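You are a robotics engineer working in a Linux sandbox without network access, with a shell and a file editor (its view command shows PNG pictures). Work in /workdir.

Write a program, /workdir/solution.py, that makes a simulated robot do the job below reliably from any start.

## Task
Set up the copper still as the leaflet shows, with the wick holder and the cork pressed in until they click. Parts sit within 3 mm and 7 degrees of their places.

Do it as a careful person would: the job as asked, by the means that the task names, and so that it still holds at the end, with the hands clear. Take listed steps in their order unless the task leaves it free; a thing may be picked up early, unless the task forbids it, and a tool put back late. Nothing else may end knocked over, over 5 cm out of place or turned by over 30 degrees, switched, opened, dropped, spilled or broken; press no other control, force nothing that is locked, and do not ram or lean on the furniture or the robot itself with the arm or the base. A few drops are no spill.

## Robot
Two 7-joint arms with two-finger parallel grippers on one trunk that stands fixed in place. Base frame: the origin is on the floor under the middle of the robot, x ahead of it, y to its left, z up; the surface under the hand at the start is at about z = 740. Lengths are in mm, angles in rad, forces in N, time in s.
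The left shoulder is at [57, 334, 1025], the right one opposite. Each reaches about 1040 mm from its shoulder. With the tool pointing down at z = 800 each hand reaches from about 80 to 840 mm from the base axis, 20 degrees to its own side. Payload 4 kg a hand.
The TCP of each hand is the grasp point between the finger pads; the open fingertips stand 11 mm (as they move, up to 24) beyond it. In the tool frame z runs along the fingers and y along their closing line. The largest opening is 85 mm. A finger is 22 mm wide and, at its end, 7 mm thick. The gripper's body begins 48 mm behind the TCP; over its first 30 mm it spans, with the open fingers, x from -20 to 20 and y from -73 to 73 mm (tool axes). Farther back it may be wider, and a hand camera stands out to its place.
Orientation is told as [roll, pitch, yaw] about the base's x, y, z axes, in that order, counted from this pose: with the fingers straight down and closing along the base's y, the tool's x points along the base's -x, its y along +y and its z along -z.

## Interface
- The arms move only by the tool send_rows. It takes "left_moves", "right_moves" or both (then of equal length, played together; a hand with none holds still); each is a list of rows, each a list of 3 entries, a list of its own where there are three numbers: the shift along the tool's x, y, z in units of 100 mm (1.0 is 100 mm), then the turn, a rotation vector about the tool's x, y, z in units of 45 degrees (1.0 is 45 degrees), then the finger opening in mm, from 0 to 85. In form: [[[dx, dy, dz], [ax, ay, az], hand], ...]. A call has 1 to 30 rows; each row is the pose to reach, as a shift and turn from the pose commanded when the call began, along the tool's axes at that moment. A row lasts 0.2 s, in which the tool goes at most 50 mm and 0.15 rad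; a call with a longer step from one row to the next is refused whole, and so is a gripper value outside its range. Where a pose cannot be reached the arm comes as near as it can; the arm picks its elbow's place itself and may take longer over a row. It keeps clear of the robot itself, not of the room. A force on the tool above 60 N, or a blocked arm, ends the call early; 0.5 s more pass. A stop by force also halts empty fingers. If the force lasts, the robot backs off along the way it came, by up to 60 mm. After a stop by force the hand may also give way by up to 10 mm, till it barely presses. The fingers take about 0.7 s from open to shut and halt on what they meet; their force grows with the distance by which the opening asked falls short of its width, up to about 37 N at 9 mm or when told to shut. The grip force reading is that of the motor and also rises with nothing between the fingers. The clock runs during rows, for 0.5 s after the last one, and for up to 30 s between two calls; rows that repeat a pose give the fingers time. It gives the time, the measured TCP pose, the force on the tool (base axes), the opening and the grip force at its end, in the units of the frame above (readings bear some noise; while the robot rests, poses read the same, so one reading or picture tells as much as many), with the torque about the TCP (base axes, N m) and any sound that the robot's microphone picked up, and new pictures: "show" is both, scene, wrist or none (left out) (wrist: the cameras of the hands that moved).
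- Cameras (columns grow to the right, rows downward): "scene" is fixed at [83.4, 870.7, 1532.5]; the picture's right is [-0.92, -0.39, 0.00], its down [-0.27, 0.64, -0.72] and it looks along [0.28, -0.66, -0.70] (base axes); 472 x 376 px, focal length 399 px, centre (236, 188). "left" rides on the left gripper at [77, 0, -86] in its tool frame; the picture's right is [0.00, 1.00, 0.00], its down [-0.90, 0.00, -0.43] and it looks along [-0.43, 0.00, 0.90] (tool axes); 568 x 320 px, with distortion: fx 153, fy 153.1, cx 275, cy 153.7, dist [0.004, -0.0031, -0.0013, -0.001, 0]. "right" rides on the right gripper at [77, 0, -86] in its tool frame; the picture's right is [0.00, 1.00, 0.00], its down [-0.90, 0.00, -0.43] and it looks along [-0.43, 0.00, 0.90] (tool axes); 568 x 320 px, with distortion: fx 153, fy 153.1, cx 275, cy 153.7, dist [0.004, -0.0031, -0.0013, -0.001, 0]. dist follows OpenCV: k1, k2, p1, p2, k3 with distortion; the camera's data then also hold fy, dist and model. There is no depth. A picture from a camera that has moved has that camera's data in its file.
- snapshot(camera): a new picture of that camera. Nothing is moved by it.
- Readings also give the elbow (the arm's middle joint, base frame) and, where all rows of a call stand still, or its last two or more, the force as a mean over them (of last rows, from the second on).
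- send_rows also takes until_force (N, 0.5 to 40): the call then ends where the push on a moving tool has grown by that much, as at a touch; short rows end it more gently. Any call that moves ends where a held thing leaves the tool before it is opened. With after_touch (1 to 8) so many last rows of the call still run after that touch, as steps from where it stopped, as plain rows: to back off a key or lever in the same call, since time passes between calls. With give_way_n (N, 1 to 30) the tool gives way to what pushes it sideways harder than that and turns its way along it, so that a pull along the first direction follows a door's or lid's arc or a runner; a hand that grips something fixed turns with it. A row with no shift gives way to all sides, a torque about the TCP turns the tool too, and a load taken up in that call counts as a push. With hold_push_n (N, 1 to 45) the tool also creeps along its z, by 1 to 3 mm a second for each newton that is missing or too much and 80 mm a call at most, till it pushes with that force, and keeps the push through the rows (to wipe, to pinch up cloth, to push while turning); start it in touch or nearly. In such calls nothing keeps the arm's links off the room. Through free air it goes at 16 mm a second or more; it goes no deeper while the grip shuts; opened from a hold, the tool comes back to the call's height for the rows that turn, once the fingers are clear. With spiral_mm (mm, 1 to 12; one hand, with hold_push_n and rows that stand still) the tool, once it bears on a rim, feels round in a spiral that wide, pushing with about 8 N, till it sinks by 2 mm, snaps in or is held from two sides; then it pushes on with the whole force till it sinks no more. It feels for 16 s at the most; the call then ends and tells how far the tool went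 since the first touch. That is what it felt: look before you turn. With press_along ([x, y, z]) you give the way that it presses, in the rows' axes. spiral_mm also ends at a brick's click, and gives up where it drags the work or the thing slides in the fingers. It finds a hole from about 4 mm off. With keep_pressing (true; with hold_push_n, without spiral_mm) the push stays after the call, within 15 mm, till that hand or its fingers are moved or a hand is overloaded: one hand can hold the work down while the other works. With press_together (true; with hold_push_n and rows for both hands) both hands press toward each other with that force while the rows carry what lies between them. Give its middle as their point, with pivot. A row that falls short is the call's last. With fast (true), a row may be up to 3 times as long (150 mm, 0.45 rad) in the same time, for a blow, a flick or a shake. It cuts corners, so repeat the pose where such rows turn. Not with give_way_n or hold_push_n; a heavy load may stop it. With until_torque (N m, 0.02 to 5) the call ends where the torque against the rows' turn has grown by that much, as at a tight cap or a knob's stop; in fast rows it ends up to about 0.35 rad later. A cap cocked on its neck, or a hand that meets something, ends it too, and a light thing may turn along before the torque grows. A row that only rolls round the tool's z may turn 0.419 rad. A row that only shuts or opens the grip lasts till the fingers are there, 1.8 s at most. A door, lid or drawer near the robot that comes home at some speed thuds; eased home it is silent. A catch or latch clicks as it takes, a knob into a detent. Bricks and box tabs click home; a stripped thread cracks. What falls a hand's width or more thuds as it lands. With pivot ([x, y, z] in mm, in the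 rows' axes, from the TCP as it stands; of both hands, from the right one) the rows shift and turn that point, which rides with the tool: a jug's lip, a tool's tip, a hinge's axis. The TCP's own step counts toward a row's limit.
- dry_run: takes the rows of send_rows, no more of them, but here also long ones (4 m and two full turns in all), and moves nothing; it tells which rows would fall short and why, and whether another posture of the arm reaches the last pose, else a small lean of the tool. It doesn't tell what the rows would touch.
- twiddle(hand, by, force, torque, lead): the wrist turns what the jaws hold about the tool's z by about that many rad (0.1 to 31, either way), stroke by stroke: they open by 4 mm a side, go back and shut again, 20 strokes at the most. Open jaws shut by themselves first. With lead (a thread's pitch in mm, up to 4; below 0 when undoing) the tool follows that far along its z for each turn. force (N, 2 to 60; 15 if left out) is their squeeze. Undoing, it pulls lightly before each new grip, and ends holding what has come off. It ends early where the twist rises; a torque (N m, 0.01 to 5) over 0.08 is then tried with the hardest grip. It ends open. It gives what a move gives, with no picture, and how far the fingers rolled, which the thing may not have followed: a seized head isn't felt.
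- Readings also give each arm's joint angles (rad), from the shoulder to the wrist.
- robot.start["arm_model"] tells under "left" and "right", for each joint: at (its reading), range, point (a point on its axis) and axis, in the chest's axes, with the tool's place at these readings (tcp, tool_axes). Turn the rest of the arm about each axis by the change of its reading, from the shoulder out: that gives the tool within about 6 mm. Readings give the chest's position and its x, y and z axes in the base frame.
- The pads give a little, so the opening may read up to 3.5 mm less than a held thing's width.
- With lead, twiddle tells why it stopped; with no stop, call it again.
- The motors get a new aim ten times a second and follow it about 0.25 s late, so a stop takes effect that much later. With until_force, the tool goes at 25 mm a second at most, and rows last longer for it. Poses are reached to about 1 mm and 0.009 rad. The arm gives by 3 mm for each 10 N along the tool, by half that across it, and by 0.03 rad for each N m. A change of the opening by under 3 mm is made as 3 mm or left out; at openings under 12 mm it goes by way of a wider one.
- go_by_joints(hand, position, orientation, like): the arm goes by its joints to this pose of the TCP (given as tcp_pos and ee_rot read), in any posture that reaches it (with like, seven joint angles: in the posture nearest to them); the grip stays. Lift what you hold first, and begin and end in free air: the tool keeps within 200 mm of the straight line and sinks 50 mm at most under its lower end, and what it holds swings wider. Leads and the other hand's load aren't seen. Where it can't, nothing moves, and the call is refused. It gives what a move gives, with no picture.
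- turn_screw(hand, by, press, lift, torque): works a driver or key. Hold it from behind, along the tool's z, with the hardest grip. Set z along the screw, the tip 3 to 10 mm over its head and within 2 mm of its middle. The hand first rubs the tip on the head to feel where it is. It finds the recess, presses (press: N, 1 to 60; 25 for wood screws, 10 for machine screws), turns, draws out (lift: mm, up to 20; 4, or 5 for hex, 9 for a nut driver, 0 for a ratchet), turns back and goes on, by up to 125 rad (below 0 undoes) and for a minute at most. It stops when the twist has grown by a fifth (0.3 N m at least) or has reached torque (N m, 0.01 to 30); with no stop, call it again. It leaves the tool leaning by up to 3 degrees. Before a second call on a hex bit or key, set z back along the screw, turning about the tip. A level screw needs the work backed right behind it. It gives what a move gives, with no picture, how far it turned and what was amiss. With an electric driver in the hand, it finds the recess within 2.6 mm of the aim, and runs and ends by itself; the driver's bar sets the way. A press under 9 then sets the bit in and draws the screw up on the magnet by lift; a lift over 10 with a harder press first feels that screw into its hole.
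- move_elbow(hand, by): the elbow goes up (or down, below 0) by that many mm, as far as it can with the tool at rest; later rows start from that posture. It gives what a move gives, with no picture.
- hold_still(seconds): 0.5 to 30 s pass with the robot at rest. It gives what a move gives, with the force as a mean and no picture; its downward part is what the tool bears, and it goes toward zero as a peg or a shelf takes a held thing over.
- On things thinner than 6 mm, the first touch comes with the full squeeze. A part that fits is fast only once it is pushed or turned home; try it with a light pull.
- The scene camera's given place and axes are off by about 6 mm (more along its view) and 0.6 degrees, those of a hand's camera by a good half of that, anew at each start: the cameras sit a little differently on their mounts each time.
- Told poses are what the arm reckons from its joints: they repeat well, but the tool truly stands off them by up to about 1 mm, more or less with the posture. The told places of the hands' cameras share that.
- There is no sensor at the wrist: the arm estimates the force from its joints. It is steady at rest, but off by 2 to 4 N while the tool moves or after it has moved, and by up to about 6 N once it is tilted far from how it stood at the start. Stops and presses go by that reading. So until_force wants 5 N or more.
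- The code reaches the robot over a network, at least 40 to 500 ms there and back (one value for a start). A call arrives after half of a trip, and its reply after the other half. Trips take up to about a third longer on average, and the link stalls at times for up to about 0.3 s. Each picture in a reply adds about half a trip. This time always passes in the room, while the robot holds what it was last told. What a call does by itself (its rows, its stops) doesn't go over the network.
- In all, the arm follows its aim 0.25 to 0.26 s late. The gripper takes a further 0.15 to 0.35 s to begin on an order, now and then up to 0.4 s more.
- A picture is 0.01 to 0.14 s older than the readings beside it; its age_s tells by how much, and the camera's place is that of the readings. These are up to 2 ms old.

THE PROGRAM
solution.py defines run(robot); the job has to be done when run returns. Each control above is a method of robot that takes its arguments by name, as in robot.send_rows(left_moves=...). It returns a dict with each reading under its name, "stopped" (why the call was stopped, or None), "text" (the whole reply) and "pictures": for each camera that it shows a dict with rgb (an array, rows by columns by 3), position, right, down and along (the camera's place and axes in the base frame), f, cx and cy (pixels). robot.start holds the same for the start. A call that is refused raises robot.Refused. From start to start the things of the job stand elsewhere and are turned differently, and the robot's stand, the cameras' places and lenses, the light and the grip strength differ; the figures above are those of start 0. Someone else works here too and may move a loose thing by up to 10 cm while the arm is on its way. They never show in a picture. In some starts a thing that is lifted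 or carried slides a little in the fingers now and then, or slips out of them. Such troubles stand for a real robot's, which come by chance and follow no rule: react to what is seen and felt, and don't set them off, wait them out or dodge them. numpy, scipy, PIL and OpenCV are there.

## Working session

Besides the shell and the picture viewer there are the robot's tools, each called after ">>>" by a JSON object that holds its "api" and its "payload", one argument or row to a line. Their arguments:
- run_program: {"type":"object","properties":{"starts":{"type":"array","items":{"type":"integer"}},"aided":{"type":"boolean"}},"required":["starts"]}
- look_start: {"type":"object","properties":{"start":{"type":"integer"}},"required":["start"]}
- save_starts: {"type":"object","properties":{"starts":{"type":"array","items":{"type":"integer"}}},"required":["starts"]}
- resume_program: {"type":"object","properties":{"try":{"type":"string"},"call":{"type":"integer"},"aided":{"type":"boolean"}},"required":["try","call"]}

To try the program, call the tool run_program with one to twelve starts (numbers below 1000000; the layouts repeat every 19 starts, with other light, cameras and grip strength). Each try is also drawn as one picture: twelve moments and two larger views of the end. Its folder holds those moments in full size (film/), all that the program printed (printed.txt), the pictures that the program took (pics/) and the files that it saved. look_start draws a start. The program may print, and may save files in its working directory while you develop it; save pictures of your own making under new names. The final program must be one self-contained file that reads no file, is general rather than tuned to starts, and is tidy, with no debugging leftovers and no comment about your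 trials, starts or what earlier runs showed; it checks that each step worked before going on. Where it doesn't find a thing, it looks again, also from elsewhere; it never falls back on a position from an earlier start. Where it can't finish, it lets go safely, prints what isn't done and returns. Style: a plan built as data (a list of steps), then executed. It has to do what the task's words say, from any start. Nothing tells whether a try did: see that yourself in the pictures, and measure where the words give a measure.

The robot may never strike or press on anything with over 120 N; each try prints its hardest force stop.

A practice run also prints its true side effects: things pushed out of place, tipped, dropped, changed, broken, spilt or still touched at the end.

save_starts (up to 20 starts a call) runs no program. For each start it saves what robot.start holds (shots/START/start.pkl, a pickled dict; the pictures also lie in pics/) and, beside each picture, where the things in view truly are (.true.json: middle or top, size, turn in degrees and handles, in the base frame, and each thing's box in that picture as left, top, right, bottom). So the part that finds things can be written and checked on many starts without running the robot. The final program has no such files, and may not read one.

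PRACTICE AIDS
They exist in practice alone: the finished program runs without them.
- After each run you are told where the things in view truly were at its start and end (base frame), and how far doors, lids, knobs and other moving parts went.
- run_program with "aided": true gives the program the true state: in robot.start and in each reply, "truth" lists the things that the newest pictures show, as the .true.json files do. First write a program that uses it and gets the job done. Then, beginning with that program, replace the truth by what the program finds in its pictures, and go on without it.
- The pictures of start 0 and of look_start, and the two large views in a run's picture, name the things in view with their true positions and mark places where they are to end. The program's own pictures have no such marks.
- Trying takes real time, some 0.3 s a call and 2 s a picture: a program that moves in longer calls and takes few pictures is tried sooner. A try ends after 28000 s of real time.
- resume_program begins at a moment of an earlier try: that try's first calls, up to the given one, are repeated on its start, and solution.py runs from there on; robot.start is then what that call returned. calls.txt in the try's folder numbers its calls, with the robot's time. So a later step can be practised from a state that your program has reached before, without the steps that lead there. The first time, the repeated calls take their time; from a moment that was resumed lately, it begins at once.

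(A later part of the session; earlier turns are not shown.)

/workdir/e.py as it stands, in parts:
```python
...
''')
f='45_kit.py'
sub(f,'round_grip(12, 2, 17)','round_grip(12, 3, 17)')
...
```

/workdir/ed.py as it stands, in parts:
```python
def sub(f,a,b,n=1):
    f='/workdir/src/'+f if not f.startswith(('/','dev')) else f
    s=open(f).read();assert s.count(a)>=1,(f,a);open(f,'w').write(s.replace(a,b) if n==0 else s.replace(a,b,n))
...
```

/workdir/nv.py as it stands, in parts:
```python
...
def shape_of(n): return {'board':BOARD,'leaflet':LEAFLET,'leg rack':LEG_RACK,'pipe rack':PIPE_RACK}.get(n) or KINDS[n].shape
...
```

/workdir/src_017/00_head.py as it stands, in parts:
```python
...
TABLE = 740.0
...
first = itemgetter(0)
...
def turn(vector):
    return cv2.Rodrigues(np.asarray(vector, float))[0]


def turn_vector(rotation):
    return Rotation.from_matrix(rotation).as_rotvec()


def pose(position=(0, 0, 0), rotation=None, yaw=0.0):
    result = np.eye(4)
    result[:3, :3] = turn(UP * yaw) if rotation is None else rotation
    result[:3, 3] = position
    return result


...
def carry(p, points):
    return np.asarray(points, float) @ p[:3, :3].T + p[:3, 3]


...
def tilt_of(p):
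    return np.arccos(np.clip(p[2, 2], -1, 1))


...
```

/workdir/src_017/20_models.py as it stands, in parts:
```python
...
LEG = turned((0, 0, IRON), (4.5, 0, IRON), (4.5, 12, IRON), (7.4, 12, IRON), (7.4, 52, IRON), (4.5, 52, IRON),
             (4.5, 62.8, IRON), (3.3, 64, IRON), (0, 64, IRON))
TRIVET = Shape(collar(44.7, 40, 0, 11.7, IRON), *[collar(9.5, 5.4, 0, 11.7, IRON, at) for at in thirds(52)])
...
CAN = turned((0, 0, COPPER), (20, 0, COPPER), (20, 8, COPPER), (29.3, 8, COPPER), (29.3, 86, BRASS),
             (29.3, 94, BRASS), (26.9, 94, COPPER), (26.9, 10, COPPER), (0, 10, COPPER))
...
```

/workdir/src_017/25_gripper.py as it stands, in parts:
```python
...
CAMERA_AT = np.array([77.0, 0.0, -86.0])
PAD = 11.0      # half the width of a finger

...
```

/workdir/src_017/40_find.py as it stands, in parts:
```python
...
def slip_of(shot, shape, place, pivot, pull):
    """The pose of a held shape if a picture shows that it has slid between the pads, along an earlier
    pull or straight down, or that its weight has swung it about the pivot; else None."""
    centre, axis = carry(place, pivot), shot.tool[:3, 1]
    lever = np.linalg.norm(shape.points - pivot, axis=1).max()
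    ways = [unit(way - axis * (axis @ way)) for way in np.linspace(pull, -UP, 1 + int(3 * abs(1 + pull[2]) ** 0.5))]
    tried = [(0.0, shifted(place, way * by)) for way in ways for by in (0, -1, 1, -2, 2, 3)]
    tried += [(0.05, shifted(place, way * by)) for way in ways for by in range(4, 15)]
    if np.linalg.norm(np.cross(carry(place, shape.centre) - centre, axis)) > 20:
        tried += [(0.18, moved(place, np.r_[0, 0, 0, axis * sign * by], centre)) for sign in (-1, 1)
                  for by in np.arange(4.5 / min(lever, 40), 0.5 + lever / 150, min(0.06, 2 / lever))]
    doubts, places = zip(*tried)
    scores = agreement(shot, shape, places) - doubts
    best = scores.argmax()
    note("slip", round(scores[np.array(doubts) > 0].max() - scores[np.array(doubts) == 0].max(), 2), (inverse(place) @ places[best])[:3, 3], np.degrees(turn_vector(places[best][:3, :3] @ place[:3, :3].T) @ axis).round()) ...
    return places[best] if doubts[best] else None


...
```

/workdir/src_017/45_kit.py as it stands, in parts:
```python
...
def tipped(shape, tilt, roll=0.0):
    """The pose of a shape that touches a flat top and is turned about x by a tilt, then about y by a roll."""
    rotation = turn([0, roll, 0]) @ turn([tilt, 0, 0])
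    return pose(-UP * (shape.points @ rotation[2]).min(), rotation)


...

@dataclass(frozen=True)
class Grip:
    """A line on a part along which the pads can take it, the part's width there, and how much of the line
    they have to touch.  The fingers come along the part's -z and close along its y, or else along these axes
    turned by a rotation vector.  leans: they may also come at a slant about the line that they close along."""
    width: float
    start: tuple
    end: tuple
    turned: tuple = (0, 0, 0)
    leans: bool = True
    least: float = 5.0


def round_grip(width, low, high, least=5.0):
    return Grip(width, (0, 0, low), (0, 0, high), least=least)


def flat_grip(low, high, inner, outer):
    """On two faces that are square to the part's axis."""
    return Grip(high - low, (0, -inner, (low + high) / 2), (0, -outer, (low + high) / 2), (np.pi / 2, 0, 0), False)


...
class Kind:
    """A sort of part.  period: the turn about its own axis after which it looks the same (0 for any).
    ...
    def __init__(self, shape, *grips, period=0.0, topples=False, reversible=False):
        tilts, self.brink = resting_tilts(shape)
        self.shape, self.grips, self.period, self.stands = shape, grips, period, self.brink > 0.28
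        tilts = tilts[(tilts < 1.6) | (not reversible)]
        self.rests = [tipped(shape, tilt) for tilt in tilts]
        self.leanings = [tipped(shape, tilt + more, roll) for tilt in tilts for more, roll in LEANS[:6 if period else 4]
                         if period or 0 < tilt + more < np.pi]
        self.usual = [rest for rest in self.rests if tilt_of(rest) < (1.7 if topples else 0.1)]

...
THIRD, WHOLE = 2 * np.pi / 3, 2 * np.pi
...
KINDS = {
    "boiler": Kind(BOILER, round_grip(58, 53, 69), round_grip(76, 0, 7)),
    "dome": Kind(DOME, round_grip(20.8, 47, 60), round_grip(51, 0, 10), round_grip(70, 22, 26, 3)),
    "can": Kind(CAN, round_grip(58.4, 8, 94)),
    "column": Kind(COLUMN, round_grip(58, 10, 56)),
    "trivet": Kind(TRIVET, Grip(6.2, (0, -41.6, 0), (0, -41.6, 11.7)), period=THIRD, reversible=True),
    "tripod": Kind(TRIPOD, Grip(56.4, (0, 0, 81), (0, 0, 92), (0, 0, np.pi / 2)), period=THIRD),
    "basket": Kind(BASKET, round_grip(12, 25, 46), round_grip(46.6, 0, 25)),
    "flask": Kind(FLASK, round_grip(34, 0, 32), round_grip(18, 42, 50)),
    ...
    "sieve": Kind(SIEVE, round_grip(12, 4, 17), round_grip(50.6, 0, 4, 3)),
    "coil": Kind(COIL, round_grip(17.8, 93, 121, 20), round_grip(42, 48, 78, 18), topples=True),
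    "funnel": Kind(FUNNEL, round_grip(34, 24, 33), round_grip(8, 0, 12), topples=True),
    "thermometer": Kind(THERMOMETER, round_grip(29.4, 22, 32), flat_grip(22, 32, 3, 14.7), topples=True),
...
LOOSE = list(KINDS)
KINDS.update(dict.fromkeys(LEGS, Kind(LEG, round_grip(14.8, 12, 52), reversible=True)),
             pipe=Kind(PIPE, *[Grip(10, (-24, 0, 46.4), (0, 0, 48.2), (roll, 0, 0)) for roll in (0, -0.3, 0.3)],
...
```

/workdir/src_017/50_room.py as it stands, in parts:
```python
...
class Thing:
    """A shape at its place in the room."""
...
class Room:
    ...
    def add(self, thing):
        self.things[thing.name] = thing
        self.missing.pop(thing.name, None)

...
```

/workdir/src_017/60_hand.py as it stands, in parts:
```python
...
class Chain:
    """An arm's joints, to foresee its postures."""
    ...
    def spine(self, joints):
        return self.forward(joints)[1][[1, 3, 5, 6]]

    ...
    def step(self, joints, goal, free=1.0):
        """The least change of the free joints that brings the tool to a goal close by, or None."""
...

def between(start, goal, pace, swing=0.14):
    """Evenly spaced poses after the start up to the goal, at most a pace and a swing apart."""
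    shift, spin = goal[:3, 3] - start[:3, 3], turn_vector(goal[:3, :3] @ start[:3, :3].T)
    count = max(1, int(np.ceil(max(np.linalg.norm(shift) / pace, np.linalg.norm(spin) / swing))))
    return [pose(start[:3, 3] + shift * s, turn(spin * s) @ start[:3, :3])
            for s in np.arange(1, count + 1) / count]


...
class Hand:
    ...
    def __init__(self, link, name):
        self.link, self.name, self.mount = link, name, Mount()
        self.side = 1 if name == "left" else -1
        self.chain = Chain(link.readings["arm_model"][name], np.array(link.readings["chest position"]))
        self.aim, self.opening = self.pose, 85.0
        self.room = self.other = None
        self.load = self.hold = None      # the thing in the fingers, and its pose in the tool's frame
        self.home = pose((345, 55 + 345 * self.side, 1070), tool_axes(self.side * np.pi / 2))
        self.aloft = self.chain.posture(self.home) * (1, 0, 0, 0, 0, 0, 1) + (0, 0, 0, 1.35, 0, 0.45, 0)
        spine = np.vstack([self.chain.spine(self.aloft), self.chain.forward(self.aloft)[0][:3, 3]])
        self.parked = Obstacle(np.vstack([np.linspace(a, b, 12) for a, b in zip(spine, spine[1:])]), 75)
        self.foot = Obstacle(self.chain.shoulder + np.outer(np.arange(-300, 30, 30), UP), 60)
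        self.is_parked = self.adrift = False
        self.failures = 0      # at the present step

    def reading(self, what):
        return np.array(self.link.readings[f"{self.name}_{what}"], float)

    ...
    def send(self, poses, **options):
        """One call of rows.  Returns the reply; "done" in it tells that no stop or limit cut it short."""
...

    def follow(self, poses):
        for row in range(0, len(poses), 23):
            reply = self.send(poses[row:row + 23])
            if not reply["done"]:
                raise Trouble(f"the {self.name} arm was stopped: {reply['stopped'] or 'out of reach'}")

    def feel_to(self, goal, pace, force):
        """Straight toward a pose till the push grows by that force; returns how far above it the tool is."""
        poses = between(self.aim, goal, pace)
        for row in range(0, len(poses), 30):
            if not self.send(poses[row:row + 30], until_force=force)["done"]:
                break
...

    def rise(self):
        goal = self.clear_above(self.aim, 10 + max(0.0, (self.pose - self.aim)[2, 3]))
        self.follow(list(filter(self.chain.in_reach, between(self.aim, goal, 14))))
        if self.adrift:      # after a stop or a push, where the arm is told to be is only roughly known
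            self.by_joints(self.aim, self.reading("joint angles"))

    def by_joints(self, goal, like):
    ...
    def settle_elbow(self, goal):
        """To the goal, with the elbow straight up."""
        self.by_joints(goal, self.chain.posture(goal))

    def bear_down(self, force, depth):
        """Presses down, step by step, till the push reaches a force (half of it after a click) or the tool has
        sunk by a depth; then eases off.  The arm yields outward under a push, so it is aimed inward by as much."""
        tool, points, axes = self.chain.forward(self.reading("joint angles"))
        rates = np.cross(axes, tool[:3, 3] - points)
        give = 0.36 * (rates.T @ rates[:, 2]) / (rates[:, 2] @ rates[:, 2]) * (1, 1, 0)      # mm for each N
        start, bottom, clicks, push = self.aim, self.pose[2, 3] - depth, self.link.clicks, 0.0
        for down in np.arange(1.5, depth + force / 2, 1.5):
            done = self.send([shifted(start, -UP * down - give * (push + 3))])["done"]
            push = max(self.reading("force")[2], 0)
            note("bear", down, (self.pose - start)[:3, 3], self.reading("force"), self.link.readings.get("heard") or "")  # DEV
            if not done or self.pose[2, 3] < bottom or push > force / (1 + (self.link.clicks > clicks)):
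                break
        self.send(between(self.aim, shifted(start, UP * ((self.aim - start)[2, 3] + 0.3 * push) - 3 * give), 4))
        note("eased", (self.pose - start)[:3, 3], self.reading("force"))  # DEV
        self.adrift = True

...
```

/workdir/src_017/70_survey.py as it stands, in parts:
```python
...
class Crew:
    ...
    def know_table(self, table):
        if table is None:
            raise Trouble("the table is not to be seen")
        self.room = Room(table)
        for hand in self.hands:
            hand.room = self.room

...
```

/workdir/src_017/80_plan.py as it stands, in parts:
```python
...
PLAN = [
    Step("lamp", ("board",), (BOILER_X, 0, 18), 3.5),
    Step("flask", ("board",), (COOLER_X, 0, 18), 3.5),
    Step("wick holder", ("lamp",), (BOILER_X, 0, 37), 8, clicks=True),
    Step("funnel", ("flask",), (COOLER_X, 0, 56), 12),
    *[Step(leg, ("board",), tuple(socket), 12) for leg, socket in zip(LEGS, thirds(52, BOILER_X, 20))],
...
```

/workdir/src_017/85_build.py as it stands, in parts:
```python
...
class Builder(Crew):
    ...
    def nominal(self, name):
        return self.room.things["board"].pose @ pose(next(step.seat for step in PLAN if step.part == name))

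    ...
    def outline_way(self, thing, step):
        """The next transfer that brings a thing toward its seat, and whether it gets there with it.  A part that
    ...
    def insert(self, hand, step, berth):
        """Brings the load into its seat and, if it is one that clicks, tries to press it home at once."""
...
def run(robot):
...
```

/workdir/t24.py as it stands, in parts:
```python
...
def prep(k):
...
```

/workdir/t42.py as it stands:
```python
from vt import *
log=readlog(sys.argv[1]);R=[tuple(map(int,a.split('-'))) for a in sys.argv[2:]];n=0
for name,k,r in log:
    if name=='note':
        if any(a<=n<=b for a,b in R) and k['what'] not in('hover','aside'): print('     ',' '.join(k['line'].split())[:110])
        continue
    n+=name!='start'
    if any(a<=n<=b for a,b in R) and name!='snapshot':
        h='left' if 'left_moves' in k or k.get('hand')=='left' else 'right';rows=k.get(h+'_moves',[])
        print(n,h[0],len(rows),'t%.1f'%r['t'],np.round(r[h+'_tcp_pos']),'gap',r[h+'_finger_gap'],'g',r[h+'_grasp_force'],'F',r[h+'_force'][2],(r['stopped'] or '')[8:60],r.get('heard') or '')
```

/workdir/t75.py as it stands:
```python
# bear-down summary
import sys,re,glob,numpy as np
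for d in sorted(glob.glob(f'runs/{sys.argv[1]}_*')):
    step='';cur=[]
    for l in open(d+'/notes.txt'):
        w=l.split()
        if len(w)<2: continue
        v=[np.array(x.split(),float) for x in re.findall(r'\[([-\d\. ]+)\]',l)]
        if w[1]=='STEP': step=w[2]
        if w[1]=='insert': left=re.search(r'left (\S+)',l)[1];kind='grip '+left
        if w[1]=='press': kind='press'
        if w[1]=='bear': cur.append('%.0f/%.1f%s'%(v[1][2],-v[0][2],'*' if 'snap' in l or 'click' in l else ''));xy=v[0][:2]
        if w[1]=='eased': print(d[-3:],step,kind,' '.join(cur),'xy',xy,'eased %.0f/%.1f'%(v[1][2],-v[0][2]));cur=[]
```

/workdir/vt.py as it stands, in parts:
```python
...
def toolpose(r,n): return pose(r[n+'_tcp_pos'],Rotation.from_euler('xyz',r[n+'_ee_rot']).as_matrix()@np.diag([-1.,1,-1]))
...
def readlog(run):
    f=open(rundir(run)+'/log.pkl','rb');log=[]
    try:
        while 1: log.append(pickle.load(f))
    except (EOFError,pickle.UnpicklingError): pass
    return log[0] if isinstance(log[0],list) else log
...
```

```bash
cd /workdir; cat > t77.py <<'E'
from vt import *
np.set_printoptions(precision=2,suppress=True,linewidth=200)
D=[]
for d in sorted(glob.glob('runs/01[567]_*')):
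  log=readlog(d[5:]);s=log[0][2];ch={h:Chain(s['arm_model'][h],np.array(s['chest position'])) for h in('left','right')};last=s;n=0
  for name,k,r in log:
    if name=='note': continue
    n+=name!='start'
    for h in ch:
      if name=='send_rows' and h+'_moves' in k and len(k[h+'_moves'])>3 and not r['stopped'] and 'until_force' not in k and 'hold_push_n' not in k:
        q0=q=np.array(last[h+'_joint angles']);A=toolpose(last,h);Q=[q];P=[A@pose(np.array(dd)*100,turn(np.array(a)*np.pi/4)) for dd,a,g in k[h+'_moves']]
        for p in P:
            q2=ch[h].step(q,p);q=q if q2 is None else q2;Q.append(q)
        qa=np.array(r[h+'_joint angles']);err=np.linalg.norm(ch[h].spine(q)[1]-ch[h].spine(qa)[1])
        D.append((d[9:],n,h,np.array(Q),qa,err,P,r['t']-last['t']))
    if name!='snapshot': last=r
pickle.dump((D,ch),open('ik.pkl','wb'));print(ch['right'].limits.T)
for d,n,h,Q,qa,err,P,dt in D:
    if err>22: print(d[5:],n,h[0],'err %.0f'%err,'min',Q.min(0),'max',Q.max(0),'rate',np.abs(np.diff(Q,axis=0)).max().round(2))
E=np.array([[x[5],np.abs(x[3][:,6]).max(),x[3][:,5].max(),x[3][:,5].min(),x[3][:,3].max(),np.abs(x[3][:,1]).min(),np.abs(np.diff(x[3],axis=0)).max(),np.abs(x[3][:,0]).max()] for x in D])
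for j,nm in enumerate(['j7','j6max','j6min','j4max','j2min','rate','j1']):
    b=np.percentile(E[:,j+1],[0,1,3,10,50,90,97,99,100]);print(nm,' '.join('%.2f:%.0f'%(lo,np.percentile(E[(E[:,j+1]>=lo)&(E[:,j+1]<=hi),0],90)) for lo,hi in zip(b,b[1:])))
E
python3 t77.py | cut -c1-170 | tail -62
```

```text
20 249 l err 35 min [-0.11 -0.04 -0.09  1.8   0.    0.83  0.  ] max [0.5  0.61 0.13 1.97 0.07 1.36 1.81] rate 0.24
27 148 l err 75 min [-0.26  0.5  -0.5   1.33  0.29  0.49 -2.34] max [ 1.09  1.22  0.48  1.94  1.04  1.29 -0.29] rate 0.27
27 186 l err 33 min [-0.38 -0.03 -0.26  1.12 -0.01  1.09  0.02] max [ 0.26  0.92 -0.07  1.82  0.15  1.36  1.83] rate 0.25
30 84 r err 25 min [ 0.05 -0.04 -0.26  1.55 -0.01  0.71 -0.88] max [0.98 0.76 0.03 1.91 0.16 1.36 1.44] rate 0.22
30 144 l err 66 min [ 0.    0.4   0.2   1.78 -0.22  0.74 -1.43] max [ 1.02  0.63  0.44  2.07 -0.02  1.06  0.23] rate 0.22
30 152 l err 62 min [-0.27  0.27 -0.21  1.67  0.1   0.33 -2.48] max [ 1.51  1.15  0.63  2.34  1.03  1.15 -0.  ] rate 0.44
30 250 l err 36 min [-0.52 -0.03 -0.49  1.81 -0.01  0.75 -0.65] max [ 0.32  0.57 -0.26  2.02  0.2   1.36  1.84] rate 0.22
30 382 l err 28 min [-0.18 -0.03 -0.18  1.81 -0.06  0.75 -0.  ] max [0.33 0.26 0.06 1.99 0.05 1.36 1.81] rate 0.22
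34 149 l err 27 min [ 0.42  0.37 -0.5   1.22  0.19  0.32 -1.45] max [1.33 0.91 0.58 1.93 0.8  1.54 0.61] rate 0.26
34 180 l err 103 min [ 1.61  0.66  1.07  1.3  -0.27  0.25 -1.57] max [ 1.76  1.62  1.49  1.93 -0.06  1.02 -0.78] rate 0.16
34 209 l err 116 min [ 1.59  0.58  0.99  1.3  -0.29  0.23 -1.56] max [ 1.77  1.63  1.5   1.95 -0.05  1.02 -0.68] rate 0.16
34 238 l err 118 min [ 1.59  0.58  0.99  1.3  -0.31  0.24 -1.54] max [ 1.77  1.63  1.51  1.95 -0.08  1.02 -0.64] rate 0.16
100 449 r err 41 min [-0.02  0.15  0.13  0.42  0.11  0.59 -2.06] max [1.39 1.23 0.65 1.89 1.13 1.46 0.37] rate 0.31
102 170 l err 47 min [-0.34 -0.09 -0.68  0.59 -0.12  0.69 -1.37] max [ 1.15  1.16 -0.08  2.    0.67  1.58  1.83] rate 0.35
102 247 r err 27 min [ 0.07 -0.05 -0.22  0.71 -0.    1.14 -0.02] max [ 0.6   0.88 -0.06  1.83  0.12  1.8   1.44] rate 0.25
102 316 l err 34 min [-0.21 -0.03 -0.17  1.69  0.    0.89  0.06] max [0.45 0.66 0.04 1.93 0.12 1.36 1.81] rate 0.23
106 505 r err 72 min [ 0.38  0.29 -0.01  0.84  0.06  0.61 -1.88] max [1.49 1.08 0.66 1.62 1.03 1.3  0.73] rate 0.29
106 519 l err 43 min [-0.39 -0.03 -0.38  1.81 -0.05  0.74 -0.08] max [ 0.18  0.27 -0.14  2.    0.13  1.36  1.83] rate 0.24
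106 664 r err 61 min [-0.05  0.3  -0.33  2.04 -0.56  0.6  -2.33] max [ 0.94  0.62  0.11  2.22  0.11  0.88 -0.63] rate 0.27
106 667 r err 36 min [ 0.18  0.42 -0.01  1.79 -0.73  0.54 -2.2 ] max [ 1.52  1.01  0.73  2.27 -0.04  1.12 -0.43] rate 0.23
110 8 l err 62 min [-0.35 -0.03 -0.33  1.47 -0.15  0.83 -0.43] max [ 0.53  0.38 -0.1   1.81  0.29  1.36  1.82] rate 0.24
110 135 l err 69 min [ 0.86  0.65  0.04  1.48 -0.38  0.4  -1.55] max [1.77 1.16 1.08 1.93 0.32 1.09 0.74] rate 0.14
110 271 l err 37 min [-0.15 -0.04 -0.11  1.38 -0.01  1.01 -0.12] max [0.54 0.8  0.09 1.88 0.08 1.36 1.81] rate 0.25
110 486 l err 77 min [ 0.41 -0.42 -0.11  1.38  0.46  0.73 -2.71] max [ 0.71  1.13  0.6   2.25  0.98  1.94 -0.4 ] rate 0.26
110 559 l err 99 min [ 0.19  0.13  0.05  1.37 -0.14  0.55 -1.61] max [1.19 0.62 0.34 1.88 1.07 1.6  1.07] rate 0.4
98 154 l err 38 min [-0.28 -0.04 -0.12  1.82 -0.    0.71  0.55] max [ 0.02  0.51 -0.01  2.21  0.54  1.35  1.82] rate 0.24
98 173 l err 22 min [ 0.72  0.51 -0.06  1.45 -1.65  0.3   0.6 ] max [ 1.07  1.08  0.89  2.03 -0.71  0.88  2.38] rate 0.26
98 293 l err 29 min [-0.22 -0.04 -0.14  1.71  0.    0.87  0.12] max [0.35 0.65 0.02 1.92 0.11 1.36 1.81] rate 0.22
200 177 l err 75 min [-0.53  0.7  -0.26  0.82 -0.8   0.48  0.37] max [ 0.82  1.32  0.57  1.78 -0.45  1.73  2.38] rate 0.25
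200 441 r err 27 min [-0.36  0.38  0.    0.67 -0.06  0.88 -1.69] max [0.24 1.11 0.54 1.76 0.08 1.57 0.37] rate 0.22
200 481 r err 98 min [-0.83  0.19 -0.99  1.57 -0.91  0.39 -0.3 ] max [ 0.13  0.85 -0.04  1.85  0.16  0.78  1.87] rate 0.34
201 137 l err 50 min [-0.56  0.26 -0.07  2.19 -0.34  0.49 -2.32] max [ 0.46  0.59  0.46  2.42 -0.06  0.94 -0.18] rate 0.24
201 162 l err 27 min [-0.25 -0.04 -0.09  1.82  0.    0.71  0.68] max [0.16 0.62 0.06 2.11 0.73 1.36 1.82] rate 0.23
201 466 l err 43 min [-0.39 -0.03 -0.38  1.81 -0.04  0.74 -0.09] max [ 0.18  0.27 -0.14  2.    0.14  1.36  1.82] rate 0.24
201 512 r err 58 min [ 0.24  0.24 -0.09  2.13 -0.17  0.72  0.43] max [1.09 0.61 0.18 2.23 0.62 0.94 1.89] rate 0.24
201 514 r err 30 min [ 0.2   0.24  0.16  2.19 -0.25  0.59  0.64] max [1.32 0.64 0.49 2.32 0.48 0.84 2.29] rate 0.3
201 516 r err 40 min [-0.06  0.23 -0.16  1.85 -0.3   0.64  0.04] max [0.65 0.73 0.3  2.27 0.18 1.35 2.15] rate 0.22
201 636 r err 40 min [-0.11  0.16 -0.07  1.46 -0.64  0.96  0.38] max [0.99 0.84 0.01 1.97 0.49 1.71 2.57] rate 0.21
201 664 r err 55 min [-0.05  0.24  0.04  1.52 -0.68  0.88  0.57] max [1.21 0.99 0.29 2.03 0.29 1.63 2.73] rate 0.24
202 146 l err 31 min [-0.29 -0.08 -0.58  0.98 -0.    1.12 -0.89] max [ 1.    1.04 -0.04  1.85  0.28  1.58  1.82] rate 0.23
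202 150 l err 98 min [ 1.04  0.92 -0.14  0.65  0.06  0.25 -1.58] max [ 1.82  1.18  0.71  1.61  0.54  1.4  -0.69] rate 0.2
202 301 l err 40 min [-0.23 -0.04 -0.21  1.78  0.    0.84 -0.21] max [0.45 0.63 0.01 1.96 0.12 1.36 1.81] rate 0.24
204 151 l err 61 min [-0.63  0.57 -0.41  1.17 -0.65  0.5   0.29] max [ 0.87  1.22  0.4   1.9  -0.24  1.68  2.52] rate 0.26
205 280 l err 33 min [-0.09 -0.04 -0.05  1.38 -0.05  1.01 -0.07] max [0.57 0.81 0.15 1.88 0.06 1.36 1.81] rate 0.24
205 439 l err 26 min [-0.19 -0.04 -0.15  1.47 -0.03  0.95 -0.25] max [0.55 0.58 0.05 1.83 0.06 1.36 1.82] rate 0.23
206 82 l err 35 min [-0.17  0.74 -0.36  0.87  0.25  0.57 -0.37] max [-0.1   1.1  -0.3   1.74  0.39  1.61 -0.17] rate 0.21
206 279 l err 41 min [-0.49 -0.03 -0.38  1.62 -0.01  0.93  0.09] max [ 0.17  0.71 -0.22  1.88  0.22  1.36  1.83] rate 0.24
206 468 r err 29 min [ 0.02  0.28  0.16  0.62 -0.45  0.52 -1.94] max [ 0.79  0.91  0.45  1.96 -0.09  1.62  0.69] rate 0.23
207 125 l err 39 min [-0.13  0.4  -0.68  2.15  0.46  0.42  0.26] max [ 1.11  0.64 -0.04  2.4   0.9   0.98  1.96] rate 0.28
207 134 r err 72 min [ 0.11 -0.05 -0.36  1.66 -0.02  0.62 -1.41] max [ 1.33  0.78 -0.03  2.07  0.31  1.36  1.43] rate 0.27
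207 138 r err 204 min [ 1.08  0.77  0.07  1.27 -0.38  0.48 -1.64] max [ 2.15  1.09  0.91  1.76  0.11  1.23 -0.72] rate 0.13
207 342 l err 23 min [ 0.05  0.74  0.32  0.71 -0.37  0.61  0.07] max [ 0.17  1.16  0.36  1.7  -0.3   1.71  0.23] rate 0.26
207 388 l err 23 min [-0.34 -0.03 -0.31  1.76 -0.03  0.69 -0.19] max [ 0.48  0.55 -0.09  1.91  0.15  1.36  1.82] rate 0.21
207 560 r err 106 min [-0.41  0.09 -0.62  1.52 -0.23  0.83 -2.7 ] max [ 0.31  0.56  0.05  2.03  0.1   1.29 -0.83] rate 0.29
207 603 r err 48 min [-0.75  0.2  -0.18  2.2  -0.09  0.6   0.45] max [ 0.34  0.41 -0.05  2.33  0.7   1.11  2.28] rate 0.32
j7 0.00:2 0.02:3 0.04:4 0.14:4 1.43:7 2.13:4 2.51:4 2.66:5
j6max 0.35:3 0.68:4 0.76:4 0.92:4 1.31:7 1.54:4 1.70:7 1.82:5
j6min 0.21:61 0.38:7 0.47:7 0.60:5 0.88:4 1.20:5 1.32:5 1.43:4
j4max 0.49:4 0.69:4 0.81:4 1.10:4 1.73:8 2.08:4 2.20:7 2.24:40
j2min 0.00:7 0.00:8 0.00:11 0.01:6 0.54:4 0.87:4 1.02:4 1.11:4
rate 0.02:2 0.03:3 0.03:4 0.07:4 0.13:5 0.21:26 0.25:23 0.29:61
j1 0.00:4 0.04:4 0.07:4 0.16:5 0.48:5 0.99:4 1.26:10 1.53:93
```

```bash
cd /workdir; cat > st.py <<'E'
# a Builder on the fake robot in the state of a note of a run
from t24 import *
from nv import shape_of
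def crew_at(run,n0):
    log=readlog(run);n=0
    for name,k,r in log:
        if name=='note':
            if k['state']: st=k['state']
            if n>=n0: break
        else: n+=name!='start'
    f,c=prep(int(run.split('start')[1])%19);s=f.start=log[0][2];f.r.update(s);f.r['stopped']=None
    for h in c.hands:
        h.chain=f.ch[h.name]=Chain(s['arm_model'][h.name],np.array(s['chest position']));h.settle_elbow(h.home)
    c.know_table(st['table']);R=c.room;R.floor=TABLE+15
    for nm,p in st['things'].items(): R.add(Thing(nm,shape_of(nm),p,8*(nm=='leaflet')))
    for s in PLAN:
        if s.part in R.things and np.linalg.norm((R.things[s.part].pose-c.nominal(s.part))[:3,3])<6: c.fitted.append(s.part);c.unracked.add(s.part)
    return f,c
step_of=lambda n:next(s for s in PLAN if s.part==n)
E
grep -E "^(6[6-9][0-9]|7[0-9][0-9]) " runs/017_start207/notes.txt | grep -v "sight board" | cut -c1-140 | head -70
```

```text
660 hover 0.71 [0.2 0.2 0.0]
662 grip [-0.3  0.3 -0.3] [-0.4  0.4 -0.6] gap 0.0 [ 0.4 -1.6  0.4]
662 gripped
664 hold  gap 0.0
666 hold  gap 0.0
666 aside -0.1
668 insert err [ 0.1 -0.5] left -0.1 [-2.6 -1.3 -0.5] [ 16.0 -28.0  12.0] True
674 inspect 0.68 moved [ 0.0 -0.4 -1.6] off [-0.0 -1.2 -1.6] tilt 3.8
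674 STEP coil
683 leaning 0.58 0.54
683 examine coil 0.58 [ 640.7 -279.5  760.5] moved [-0.2  1.0  0.0] tilt [90.0 90.0  0.0]
683 TROUBLE there is no way to take the coil
690 leaning 0.57 0.55
690 examine coil 0.57 [ 640.3 -279.8  760.5] moved [-0.4 -0.3  0.0] tilt [90.0 90.0  0.0]
690 TROUBLE there is no way to take the coil
696 leaning 0.58 0.54
696 examine coil 0.58 [ 640.8 -279.5  760.5] moved [0.5 0.3 0.0] tilt [90.0 90.0  0.0]
696 TROUBLE there is no way to take the coil
703 leaning 0.58 0.54
703 examine coil 0.58 [ 640.4 -279.5  760.5] moved [-0.4 -0.1  0.0] tilt [90.0 90.0  0.0]
703 TROUBLE there is no way to take the coil
710 leaning 0.57 0.54
710 examine coil 0.57 [ 640.7 -279.8  760.5] moved [ 0.4 -0.2  0.0] tilt [90.0 90.0  0.0]
714 sight coil 0.59 [0.6 0.9 0.0] -0.5
714 TROUBLE the coil lies otherwise than it seemed
720 leaning 0.59 0.55
720 examine coil 0.59 [ 640.2 -279.8  760.5] moved [-0.6 -1.0  0.0] tilt [90.0 90.0  0.0]
720 TROUBLE there is no way to take the coil
727 leaning 0.58 0.55
727 examine coil 0.58 [ 640.3 -279.9  760.5] moved [ 0.1 -0.1  0.0] tilt [90.0 90.0  0.0]
727 TROUBLE there is no way to take the coil
733 leaning 0.57 0.53
733 examine coil 0.57 [ 640.4 -279.9  760.5] moved [ 0.1 -0.0  0.0] tilt [90.0 90.0  0.0]
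733 TROUBLE there is no way to take the coil
739 leaning 0.57 0.53
739 examine coil 0.57 [ 640.6 -279.6  760.5] moved [0.2 0.3 0.0] tilt [90.0 90.0  0.0]
739 TROUBLE there is no way to take the coil
746 leaning 0.59 0.54
746 examine coil 0.59 [ 640.4 -279.4  760.5] moved [-0.2  0.2  0.0] tilt [90.0 90.0  0.0]
746 TROUBLE there is no way to take the coil
752 leaning 0.58 0.54
752 examine coil 0.58 [ 640.6 -279.4  760.5] moved [ 0.3 -0.1  0.0] tilt [90.0 90.0  0.0]
756 sight coil 0.53 [0.2 0.7 0.0] -0.1
756 plan relay90 right [1.0 6.5 0.2] tilts [25.0 13.0] w 17.8 62.8 32.8
758 hover 0.46 [-0.5  0.4 -0.1]
760 grip [ 1.5 -0.1  0.8] [-0.2 -1.4 -2.3] gap -1.4 [0.6 1.5 6.0]
760 gripped
761 TROUBLE the coil slipped out of the fingers
771 seek coil 0.46 [ 647.0 -277.8  760.5] 90.0
777 leaning 0.5 0.49
777 examine coil 0.5 [ 647.3 -278.1  760.5] moved [ 0.3 -0.4  0.0] tilt [90.0 90.0  0.0]
783 leaning 0.51 0.5
783 examine coil 0.51 [ 646.4 -277.5  760.5] moved [-0.9  0.7  0.0] tilt [90.0 90.0  0.0]
787 sight coil 0.6 [ 0.5 -0.2  0.0] -2.6
787 plan relay90 right [1.0 6.6 0.2] tilts [25.0 13.0] w 17.8 62.8 32.8
789 hover 0.6 [-0.3  0.9 -0.3]
791 grip [-0.4  0.3  0.3] [-0.8 -0.5 -4.7] gap -7.4 [-1.7  0.1 10.1]
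793 TROUBLE the fingers did not get the coil
796 END fitted 12 cpu 785 t 1897.2
```

```bash
cd /workdir; export OMP_NUM_THREADS=1 OPENBLAS_NUM_THREADS=1; python3 nv.py 017_start207 "examine coil" 150 680 690; cp v/a.png v/b.png; cat > t78.py <<'E'
from st import *
f,c=crew_at('017_start207',683);f2,c2=prep(17)
for n in('coil','pipe','pipe rack','leaflet','board'):
    a,b=c.room.things[n],c2.room.things[n];print(n,a.middle.round(1),b.middle.round(1),np.degrees(turn_vector(a.pose[:3,:3]@b.pose[:3,:3].T)).round(1),a.pose[:3,2].round(2))
for cc in(c,c2):
    th=cc.room.things['coil']
    for n in('pipe','pipe rack','leaflet'): print(n,cKDTree(cc.room.things[n].body.points).query(th.body.points)[0].min().round(1),end=' ')
    t=time.time()
    try: w,fin=cc.outline_way(th,step_of('coil'));print(w.cost,fin,w.hand.name,w.hold.width,w.hold.pivot,w.start.cost,w.start.opening,np.degrees(np.pi-tilt_of(w.start.place@w.hold.tool)))
    except Trouble as e: print(e)
    print(time.time()-t)
E
python3 t78.py; grep -h "plan" runs/01[3-6]_start{17,36,55,74,93,112,1062}/notes.txt 2>/dev/null | head -20; ls runs | tr '\n' ' '
```

```text
6
coil [ 640.8 -280.5  760.5] [ 642.7 -280.3  760.5] [-12.9 -89.1  -3.1] [-0.18 -0.98  0.  ]
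pipe [ 585.8 -296.8  790. ] [ 584.6 -296.9  790. ] [ 0.   0.  -0.4] [0. 0. 1.]
pipe rack [ 585.6 -330.5  767. ] [ 584.7 -330.6  767. ] [ 0.   0.  -0.4] [0. 0. 1.]
leaflet [901.3 -74.7 824.5] [902.9 -74.7 824.5] [-0.   0.   1.3] [-0.86  0.02  0.51]
board [526.2 -36.1 756. ] [528.5 -35.2 756. ] [0.  0.  0.2] [0. 0. 1.]
pipe 35.2 pipe rack 4.6 leaflet 61.0 8.244068268765911 False right 17.8 [  0.     0.   108.66] 6.571801269168192 62.8 24.620861991596662
6.630903005599976
pipe 40.5 pipe rack 8.9 leaflet 58.4 4.009557113722913 True right 17.8 [  0.     0.   108.42] 1.8348032584241103 27.8 23.559032410377046
1.2990179061889648
002_start0 003_start0 004_start0 005_start0 006_start0 007_start0 008_start0 008_start1 008_start2 008_start3 009_start0 009_start8 010_start1 010_start10 010_start2 010_start3 010_start4 010_start5 010_start6 010_start7 010_start9 011_start11 011_start12 011_start13 011_start14 011_start15 011_start16 011_start17 011_start18 012_start5 012_start9 013_start14 013_start18 013_start20 013_start21 013_start5 013_start9 014_start1016 014_start1035 014_start1054 014_start1073 014_start14 014_start18 014_start5 015_start1035 015_start19 015_start20 015_start22 015_start27 015_start30 015_start32 015_start34 016_start100 016_start102 016_start105 016_start106 016_start108 016_start110 016_start95 016_start98 017_start200 017_start201 017_start202 017_start203 017_start204 017_start205 017_start206 017_start207 
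```

View /workdir/v/b.png

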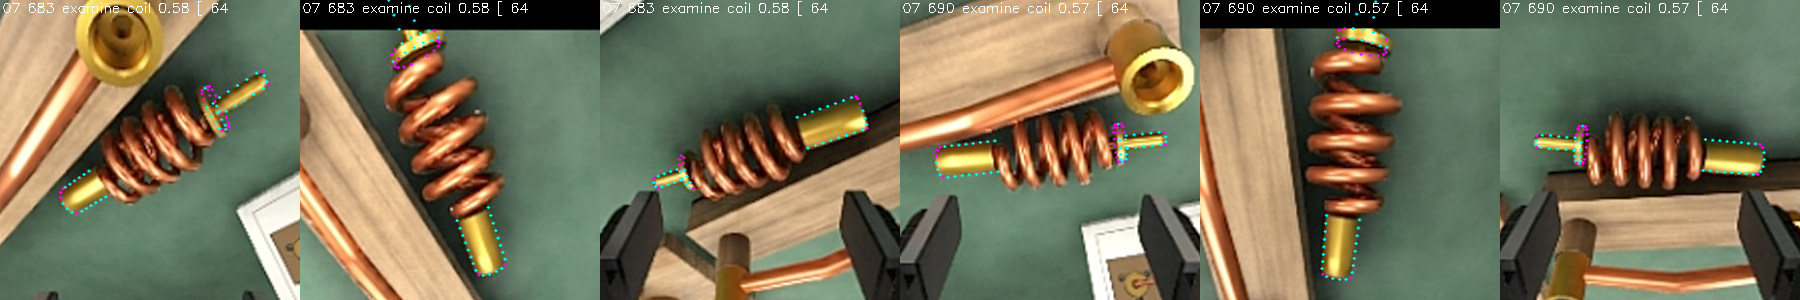

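```bash
cd /workdir; python3 t42.py 017_start204 484-494 | cut -c1-150; python3 t42.py 017_start205 474-487 | cut -c1-150;  grep -h -E "^[0-9]+ (STEP|insert|push|wiggle|spiral)" runs/017_*/notes.txt | awk '$2=="STEP"{s=$3} $2!="STEP"{print s, $0}' | grep -E "push|wiggle|spiral" | grep -v "^wick\|^trivet" | cut -c1-100; grep -h -E "STEP|inspect" runs/017_*/notes.txt | awk '$2=="STEP"{s=$3} $2!="STEP"{ if($3<0.52 || $NF>3) print s, $0}' | cut -c1-120
```

```text
      484 hold gap 0.1
485 l 23 t895.5 [ 544.  168. 1061.] gap 12.1 g 34.3 F -0.6  
486 l 14 t899.0 [ 589.  -94. 1028.] gap 12.1 g 34.1 F 0.4  
      487 slip 0.23 [ 0.0 0.0 -6.0] 0.0
      487 hold slid gap 0.1
488 l 1 t900.4 [ 589.  -93. 1031.] gap 12.1 g 34.4 F -0.8  
      489 hold gap 0.1
490 l 8 t903.3 [589. -94. 995.] gap 12.1 g 33.8 F 0.6  
491 l 30 t910.0 [589. -94. 956.] gap 12.1 g 33.9 F 1.0  
492 l 6 t911.9 [589. -94. 949.] gap 12.1 g 33.5 F 1.2  
      492 insert err [0.1 0.4] left -4.9 [ 0.3 -2.3 1.2] [ 35.0 13.0 -13.0] False
      492 TROUBLE the basket does not go in
493 l 6 t913.9 [ 589.  -94. 1028.] gap 12.1 g 33.4 F -0.3  
      493 TROUBLE put back
494 l 23 t919.3 [ 509.  365. 1064.] gap 12.1 g 33.7 F -0.5  
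474 l 4 t844.9 [470. 363. 796.] gap 26.8 g 0.1 F -0.1  
476 l 5 t847.0 [470. 363. 770.] gap 26.8 g 0.1 F 0.5  
477 l 1 t848.5 [470. 363. 770.] gap 12.0 g 38.2 F 0.5  
      477 grip [-0.1 -0.4 0.1] [-0.1 -0.3 0.0] gap 0.0 [1.6 0.7 0.5]
      477 gripped
478 l 3 t849.7 [470. 363. 801.] gap 12.0 g 38.2 F -1.0  
      479 hold gap 0.0
480 l 17 t854.2 [591.  19. 939.] gap 11.5 g 39.4 F -0.6  
      481 hold gap -0.5
482 l 5 t856.3 [591.  19. 918.] gap 11.5 g 39.0 F -0.5  
483 l 17 t860.1 [591.  19. 904.] gap 11.5 g 39.0 F 0.7 in row 16 (left hand): the force on the tool changed 
      483 insert err [-0.1 0.3] left 3.0 [ 1.2 -0.1 0.7] [-10.0 34.0 6.0] True
484 l 10 t862.8 [591.  19. 904.] gap 12.0 g 39.3 F 7.6  
      484 push [-0.1 0.3 2.9] [-0.5 1.2 7.6] 3 []
485 l 24 t868.3 [591.  19. 904.] gap 11.5 g 38.4 F 7.3  
      485 wiggle [-0.0 -0.0 2.8] [0.5 0.0 7.3] 6 []
      485 TROUBLE the sieve does not go in
486 l 3 t869.7 [590.  19. 933.] gap 11.5 g 39.1 F -0.5  
487 l 0 t870.8 [590.  19. 939.] gap 11.5 g 38.9 F -0.9  
      487 TROUBLE put back
funnel 223 push [ 0.6 -1.3 -0.1] [-0.9  0.1  7.9] 3 []
coil 418 push [-0.2 -0.0 -1.8] [-2.2 -0.2  1.6] 3 []
sieve 484 push [-0.1  0.3  2.9] [-0.5  1.2  7.6] 3 []
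sieve 485 wiggle [-0.0 -0.0  2.8] [0.5 0.0 7.3] 6 []
coil 620 push [ 0.3  0.9 -5.5] [0.0 2.3 7.1] 3 []
coil 483 push [-0.4  1.6 -5.9] [2.6 2.4 3.0] 3 []
first 318 inspect 0.7 moved [ 1.8 -0.1 -0.5] off [ 3.7 -0.1 -0.4] tilt 3.3
trivet 443 inspect 0.34 moved [-0.9  0.1 -0.7] off [-0.6  0.4 -1.0] tilt 2.9
trivet 443 inspect 0.33 moved [-1.4 -0.7 -3.1] off [-0.9 -0.5 -3.1] tilt 4.0
trivet 445 inspect 0.35 moved [-0.7  0.5 -0.1] off [-0.7  0.6 -0.3] tilt 1.1
trivet 445 inspect 0.35 moved [-0.4  0.2 -1.9] off [-0.4  0.2 -2.0] tilt 0.7
trivet 448 inspect 0.32 moved [-0.7  0.5 -0.2] off [-0.7  0.6 -0.4] tilt 1.2
trivet 448 inspect 0.34 moved [-0.2 -0.0 -3.8] off [ 0.1 -0.1 -3.7] tilt 2.3
second 253 inspect 0.74 moved [ 1.8  0.9 -0.0] off [3.5 2.0 0.0] tilt 3.7
third 277 inspect 0.67 moved [-1.0  0.8 -0.1] off [-2.6  2.1 -0.0] tilt 3.7
sieve 674 inspect 0.68 moved [ 0.0 -0.4 -1.6] off [-0.0 -1.2 -1.6] tilt 3.8
```

```bash
cd /workdir; cat ed.py
cat > ed1.py <<'E'
from ed import *
# --- pressing
sub('60_hand.py','np.arange(1.5, depth + force / 2, 1.5)','np.arange(2, depth + 1.3 * force, 2)')
sub('60_hand.py','((self.aim - start)[2, 3] + 0.3 * push)','((self.aim - start)[2, 3] + 0.6 * push)')
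# --- paced rows
sub('60_hand.py','''def between(start, goal, pace, swing=0.14):
    """Evenly spaced poses after the start up to the goal, at most a pace and a swing apart."""''','''def between(start, goal, pace, swing=0.14, least=1):
    """Evenly spaced poses after the start up to the goal, at most a pace and a swing apart."""''')
sub('60_hand.py','count = max(1, int(np.ceil(max(np.linalg.norm(shift) / pace, np.linalg.norm(spin) / swing))))','count = int(np.ceil(max(np.linalg.norm(shift) / pace, np.linalg.norm(spin) / swing, least)))')
sub('60_hand.py','''    def follow(self, poses):
        for row in range(0, len(poses), 23):
            reply = self.send(poses[row:row + 23])
''','''    def follow(self, poses):
        """Through these poses, with more rows where a joint would have to hurry and the elbow might stray."""
        joints, rows = self.reading("joint angles"), []
        for before, after in zip([self.aim, *poses], poses):
            then = self.chain.step(joints, after)
            then = joints if then is None else then
            rows += between(before, after, 49, 0.149, np.clip(np.abs(then - joints).max() / 0.17, 1, 4))
            joints = then
        for row in range(0, len(rows), 23):
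            reply = self.send(rows[row:row + 23])
''')
# --- hooked fingers
sub('60_hand.py','''        self.is_parked = self.adrift = False
''','''        self.is_parked = self.adrift = False
        self.hooked = False      # a finger reaches under a part
''')
sub('60_hand.py','''    def rise(self):
''','''    def rise(self):
        """Up into free air; hooked and empty fingers draw back first."""
        hooked, self.hooked = self.hooked and not self.load, False
        if hooked:
            self.follow(between(self.aim, self.aim @ DRAWN_BACK, 8))
''')
sub('25_gripper.py','''PAD = 11.0 ''','''DRAWN_BACK = pose((0, 0, -30))      # along the fingers, till they are clear of a part
PAD = 11.0 ''')
sub('40_find.py','tried += [(0.18, moved','tried += [(0.3, moved')
# --- kit
sub('45_kit.py','''    turned by a rotation vector.  leans: they may also come at a slant about the line that they close along."""''','''    turned by a rotation vector.  leans: they may also come at a slant about the line that they close along.
    lifts: False if it is only good for dragging the part."""''')
sub('45_kit.py','''    least: float = 5.0

''','''    least: float = 5.0
    lifts: bool = True

''')
sub('45_kit.py','''        self.usual = [''','''        self.steady = [tipped(shape, tilt) for tilt in tilts if is_steady(shape, tilt)]
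        self.usual = [''')
sub('45_kit.py','''@dataclass(frozen=True)
class Grip:''','''def is_steady(shape, tilt):
    """Whether a shape that rests at this tilt comes back from a good nudge to any side."""
    heights = [carry(tipped(shape, tilt + more, roll), shape.centre)[2]
               for more, roll in ((0, 0), (-0.4, 0), (0.4, 0), (0, -0.4), (0, 0.4))]
    return min(heights) > heights[0] - 0.4


@dataclass(frozen=True)
class Grip:''')
sub('45_kit.py','Kind(CAN, round_grip(58.4, 8, 94))','Kind(CAN, round_grip(58.4, 8, 94))')
sub('45_kit.py','''Kind(TRIVET, Grip(6.2, (0, -41.6, 0), (0, -41.6, 11.7)), period=THIRD, reversible=True),''','''Kind(TRIVET, *[Grip(6.2, *map(tuple, carry(pose(yaw=yaw), [(0, -41.6, 0), (0, -41.6, 11.7)])), (0, 0, yaw))
                             for yaw in (0, -0.45, 0.45)], period=THIRD, reversible=True),''')
sub('45_kit.py','''(0, 0, np.pi / 2)), period=THIRD),''','''(0, 0, np.pi / 2)),
                   Grip(7.6, (0, 38, 0), (0, 38, 19), (0, 0, np.pi / 2), least=12), period=THIRD),''')
sub('45_kit.py','''round_grip(42, 48, 78, 18), topples=True),''','''round_grip(42, 48, 78, 18),
                 replace(round_grip(7, 0, 22, 12), lifts=False), topples=True),''')
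sub('45_kit.py','Kind(LEG, round_grip(14.8, 12, 52), reversible=True)','Kind(LEG, round_grip(14.8, 12, 52), flat_grip(0, 64, -3.3, 3.3), reversible=True)')
E
python3 ed1.py; python3 - <<'E'
import sys; sys.path.insert(0,'/workdir')
from vt import *
for n,k in KINDS.items():
    f=lambda rs:[round(np.degrees(np.arctan2(r[2,1],r[2,2]))) for r in rs]
    print(n,len(k.shape.points),k.shape.centre.round(),f(k.rests),f(k.steady),k.stands)
E
```

```text
def sub(f,a,b,n=1):
    f='/workdir/src/'+f if not f.startswith(('/','dev')) else f
    s=open(f).read();assert s.count(a)>=1,(f,a);open(f,'w').write(s.replace(a,b) if n==0 else s.replace(a,b,n))
def cut(f,a,b,new):
    f='/workdir/src/'+f
    s=open(f).read();i=s.index(a);j=s.index(b,i+1) if b else len(s);open(f,'w').write(s[:i]+new+s[j:])
boiler 3842 [-0. -0. 32.] [0, 52, 78, 118, 180] [0, 118, 180] True
dome 2244 [-0.  0. 24.] [0, 68, 126, 180] [0, 68, 126, 180] True
can 4320 [ 0.  0. 44.] [0, 90, 180] [0, 90, 180] True
column 2640 [-0.  0. 27.] [0, 90, 180] [0, 90, 180] True
trivet 1489 [-0.  0.  6.] [0, 90] [0] True
tripod 1441 [ 0. -0. 64.] [0, 86, 180, -100] [0, 86, 180] True
basket 948 [-0. -0. 15.] [0, 92, 128, 180] [0, 92, 128, 180] True
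flask 832 [-0. -0. 23.] [0, 90, 180] [0, 90, 180] True
lid 1141 [0. 0. 7.] [0, 90, 180] [0, 180] True
lamp 831 [ 0. -0. 11.] [0, 90, 134, 180] [0, 134, 180] True
sieve 672 [-0.  0.  3.] [0, 90, 146, 180] [0, 146, 180] True
coil 1702 [-0.  0. 66.] [0, 90, 180] [90] False
funnel 653 [-0. -0. 22.] [0, 62, 180] [0, 62, 180] False
thermometer 338 [-0. -0. 25.] [0, 60, 90, 180] [60, 90, 180] False
wick holder 224 [-0. -0. 12.] [0, 90, 126, 180] [0, 90, 180] True
cork 225 [ 0.  0. 12.] [0, 90, 180] [0, 90, 180] True
first leg 367 [-0. -0. 32.] [0, 90] [90] False
second leg 367 [-0. -0. 32.] [0, 90] [90] False
third leg 367 [-0. -0. 32.] [0, 90] [90] False
pipe 1160 [-7.  0. 38.] [0, 90, 180, -90] [90, 180, -90] False
```

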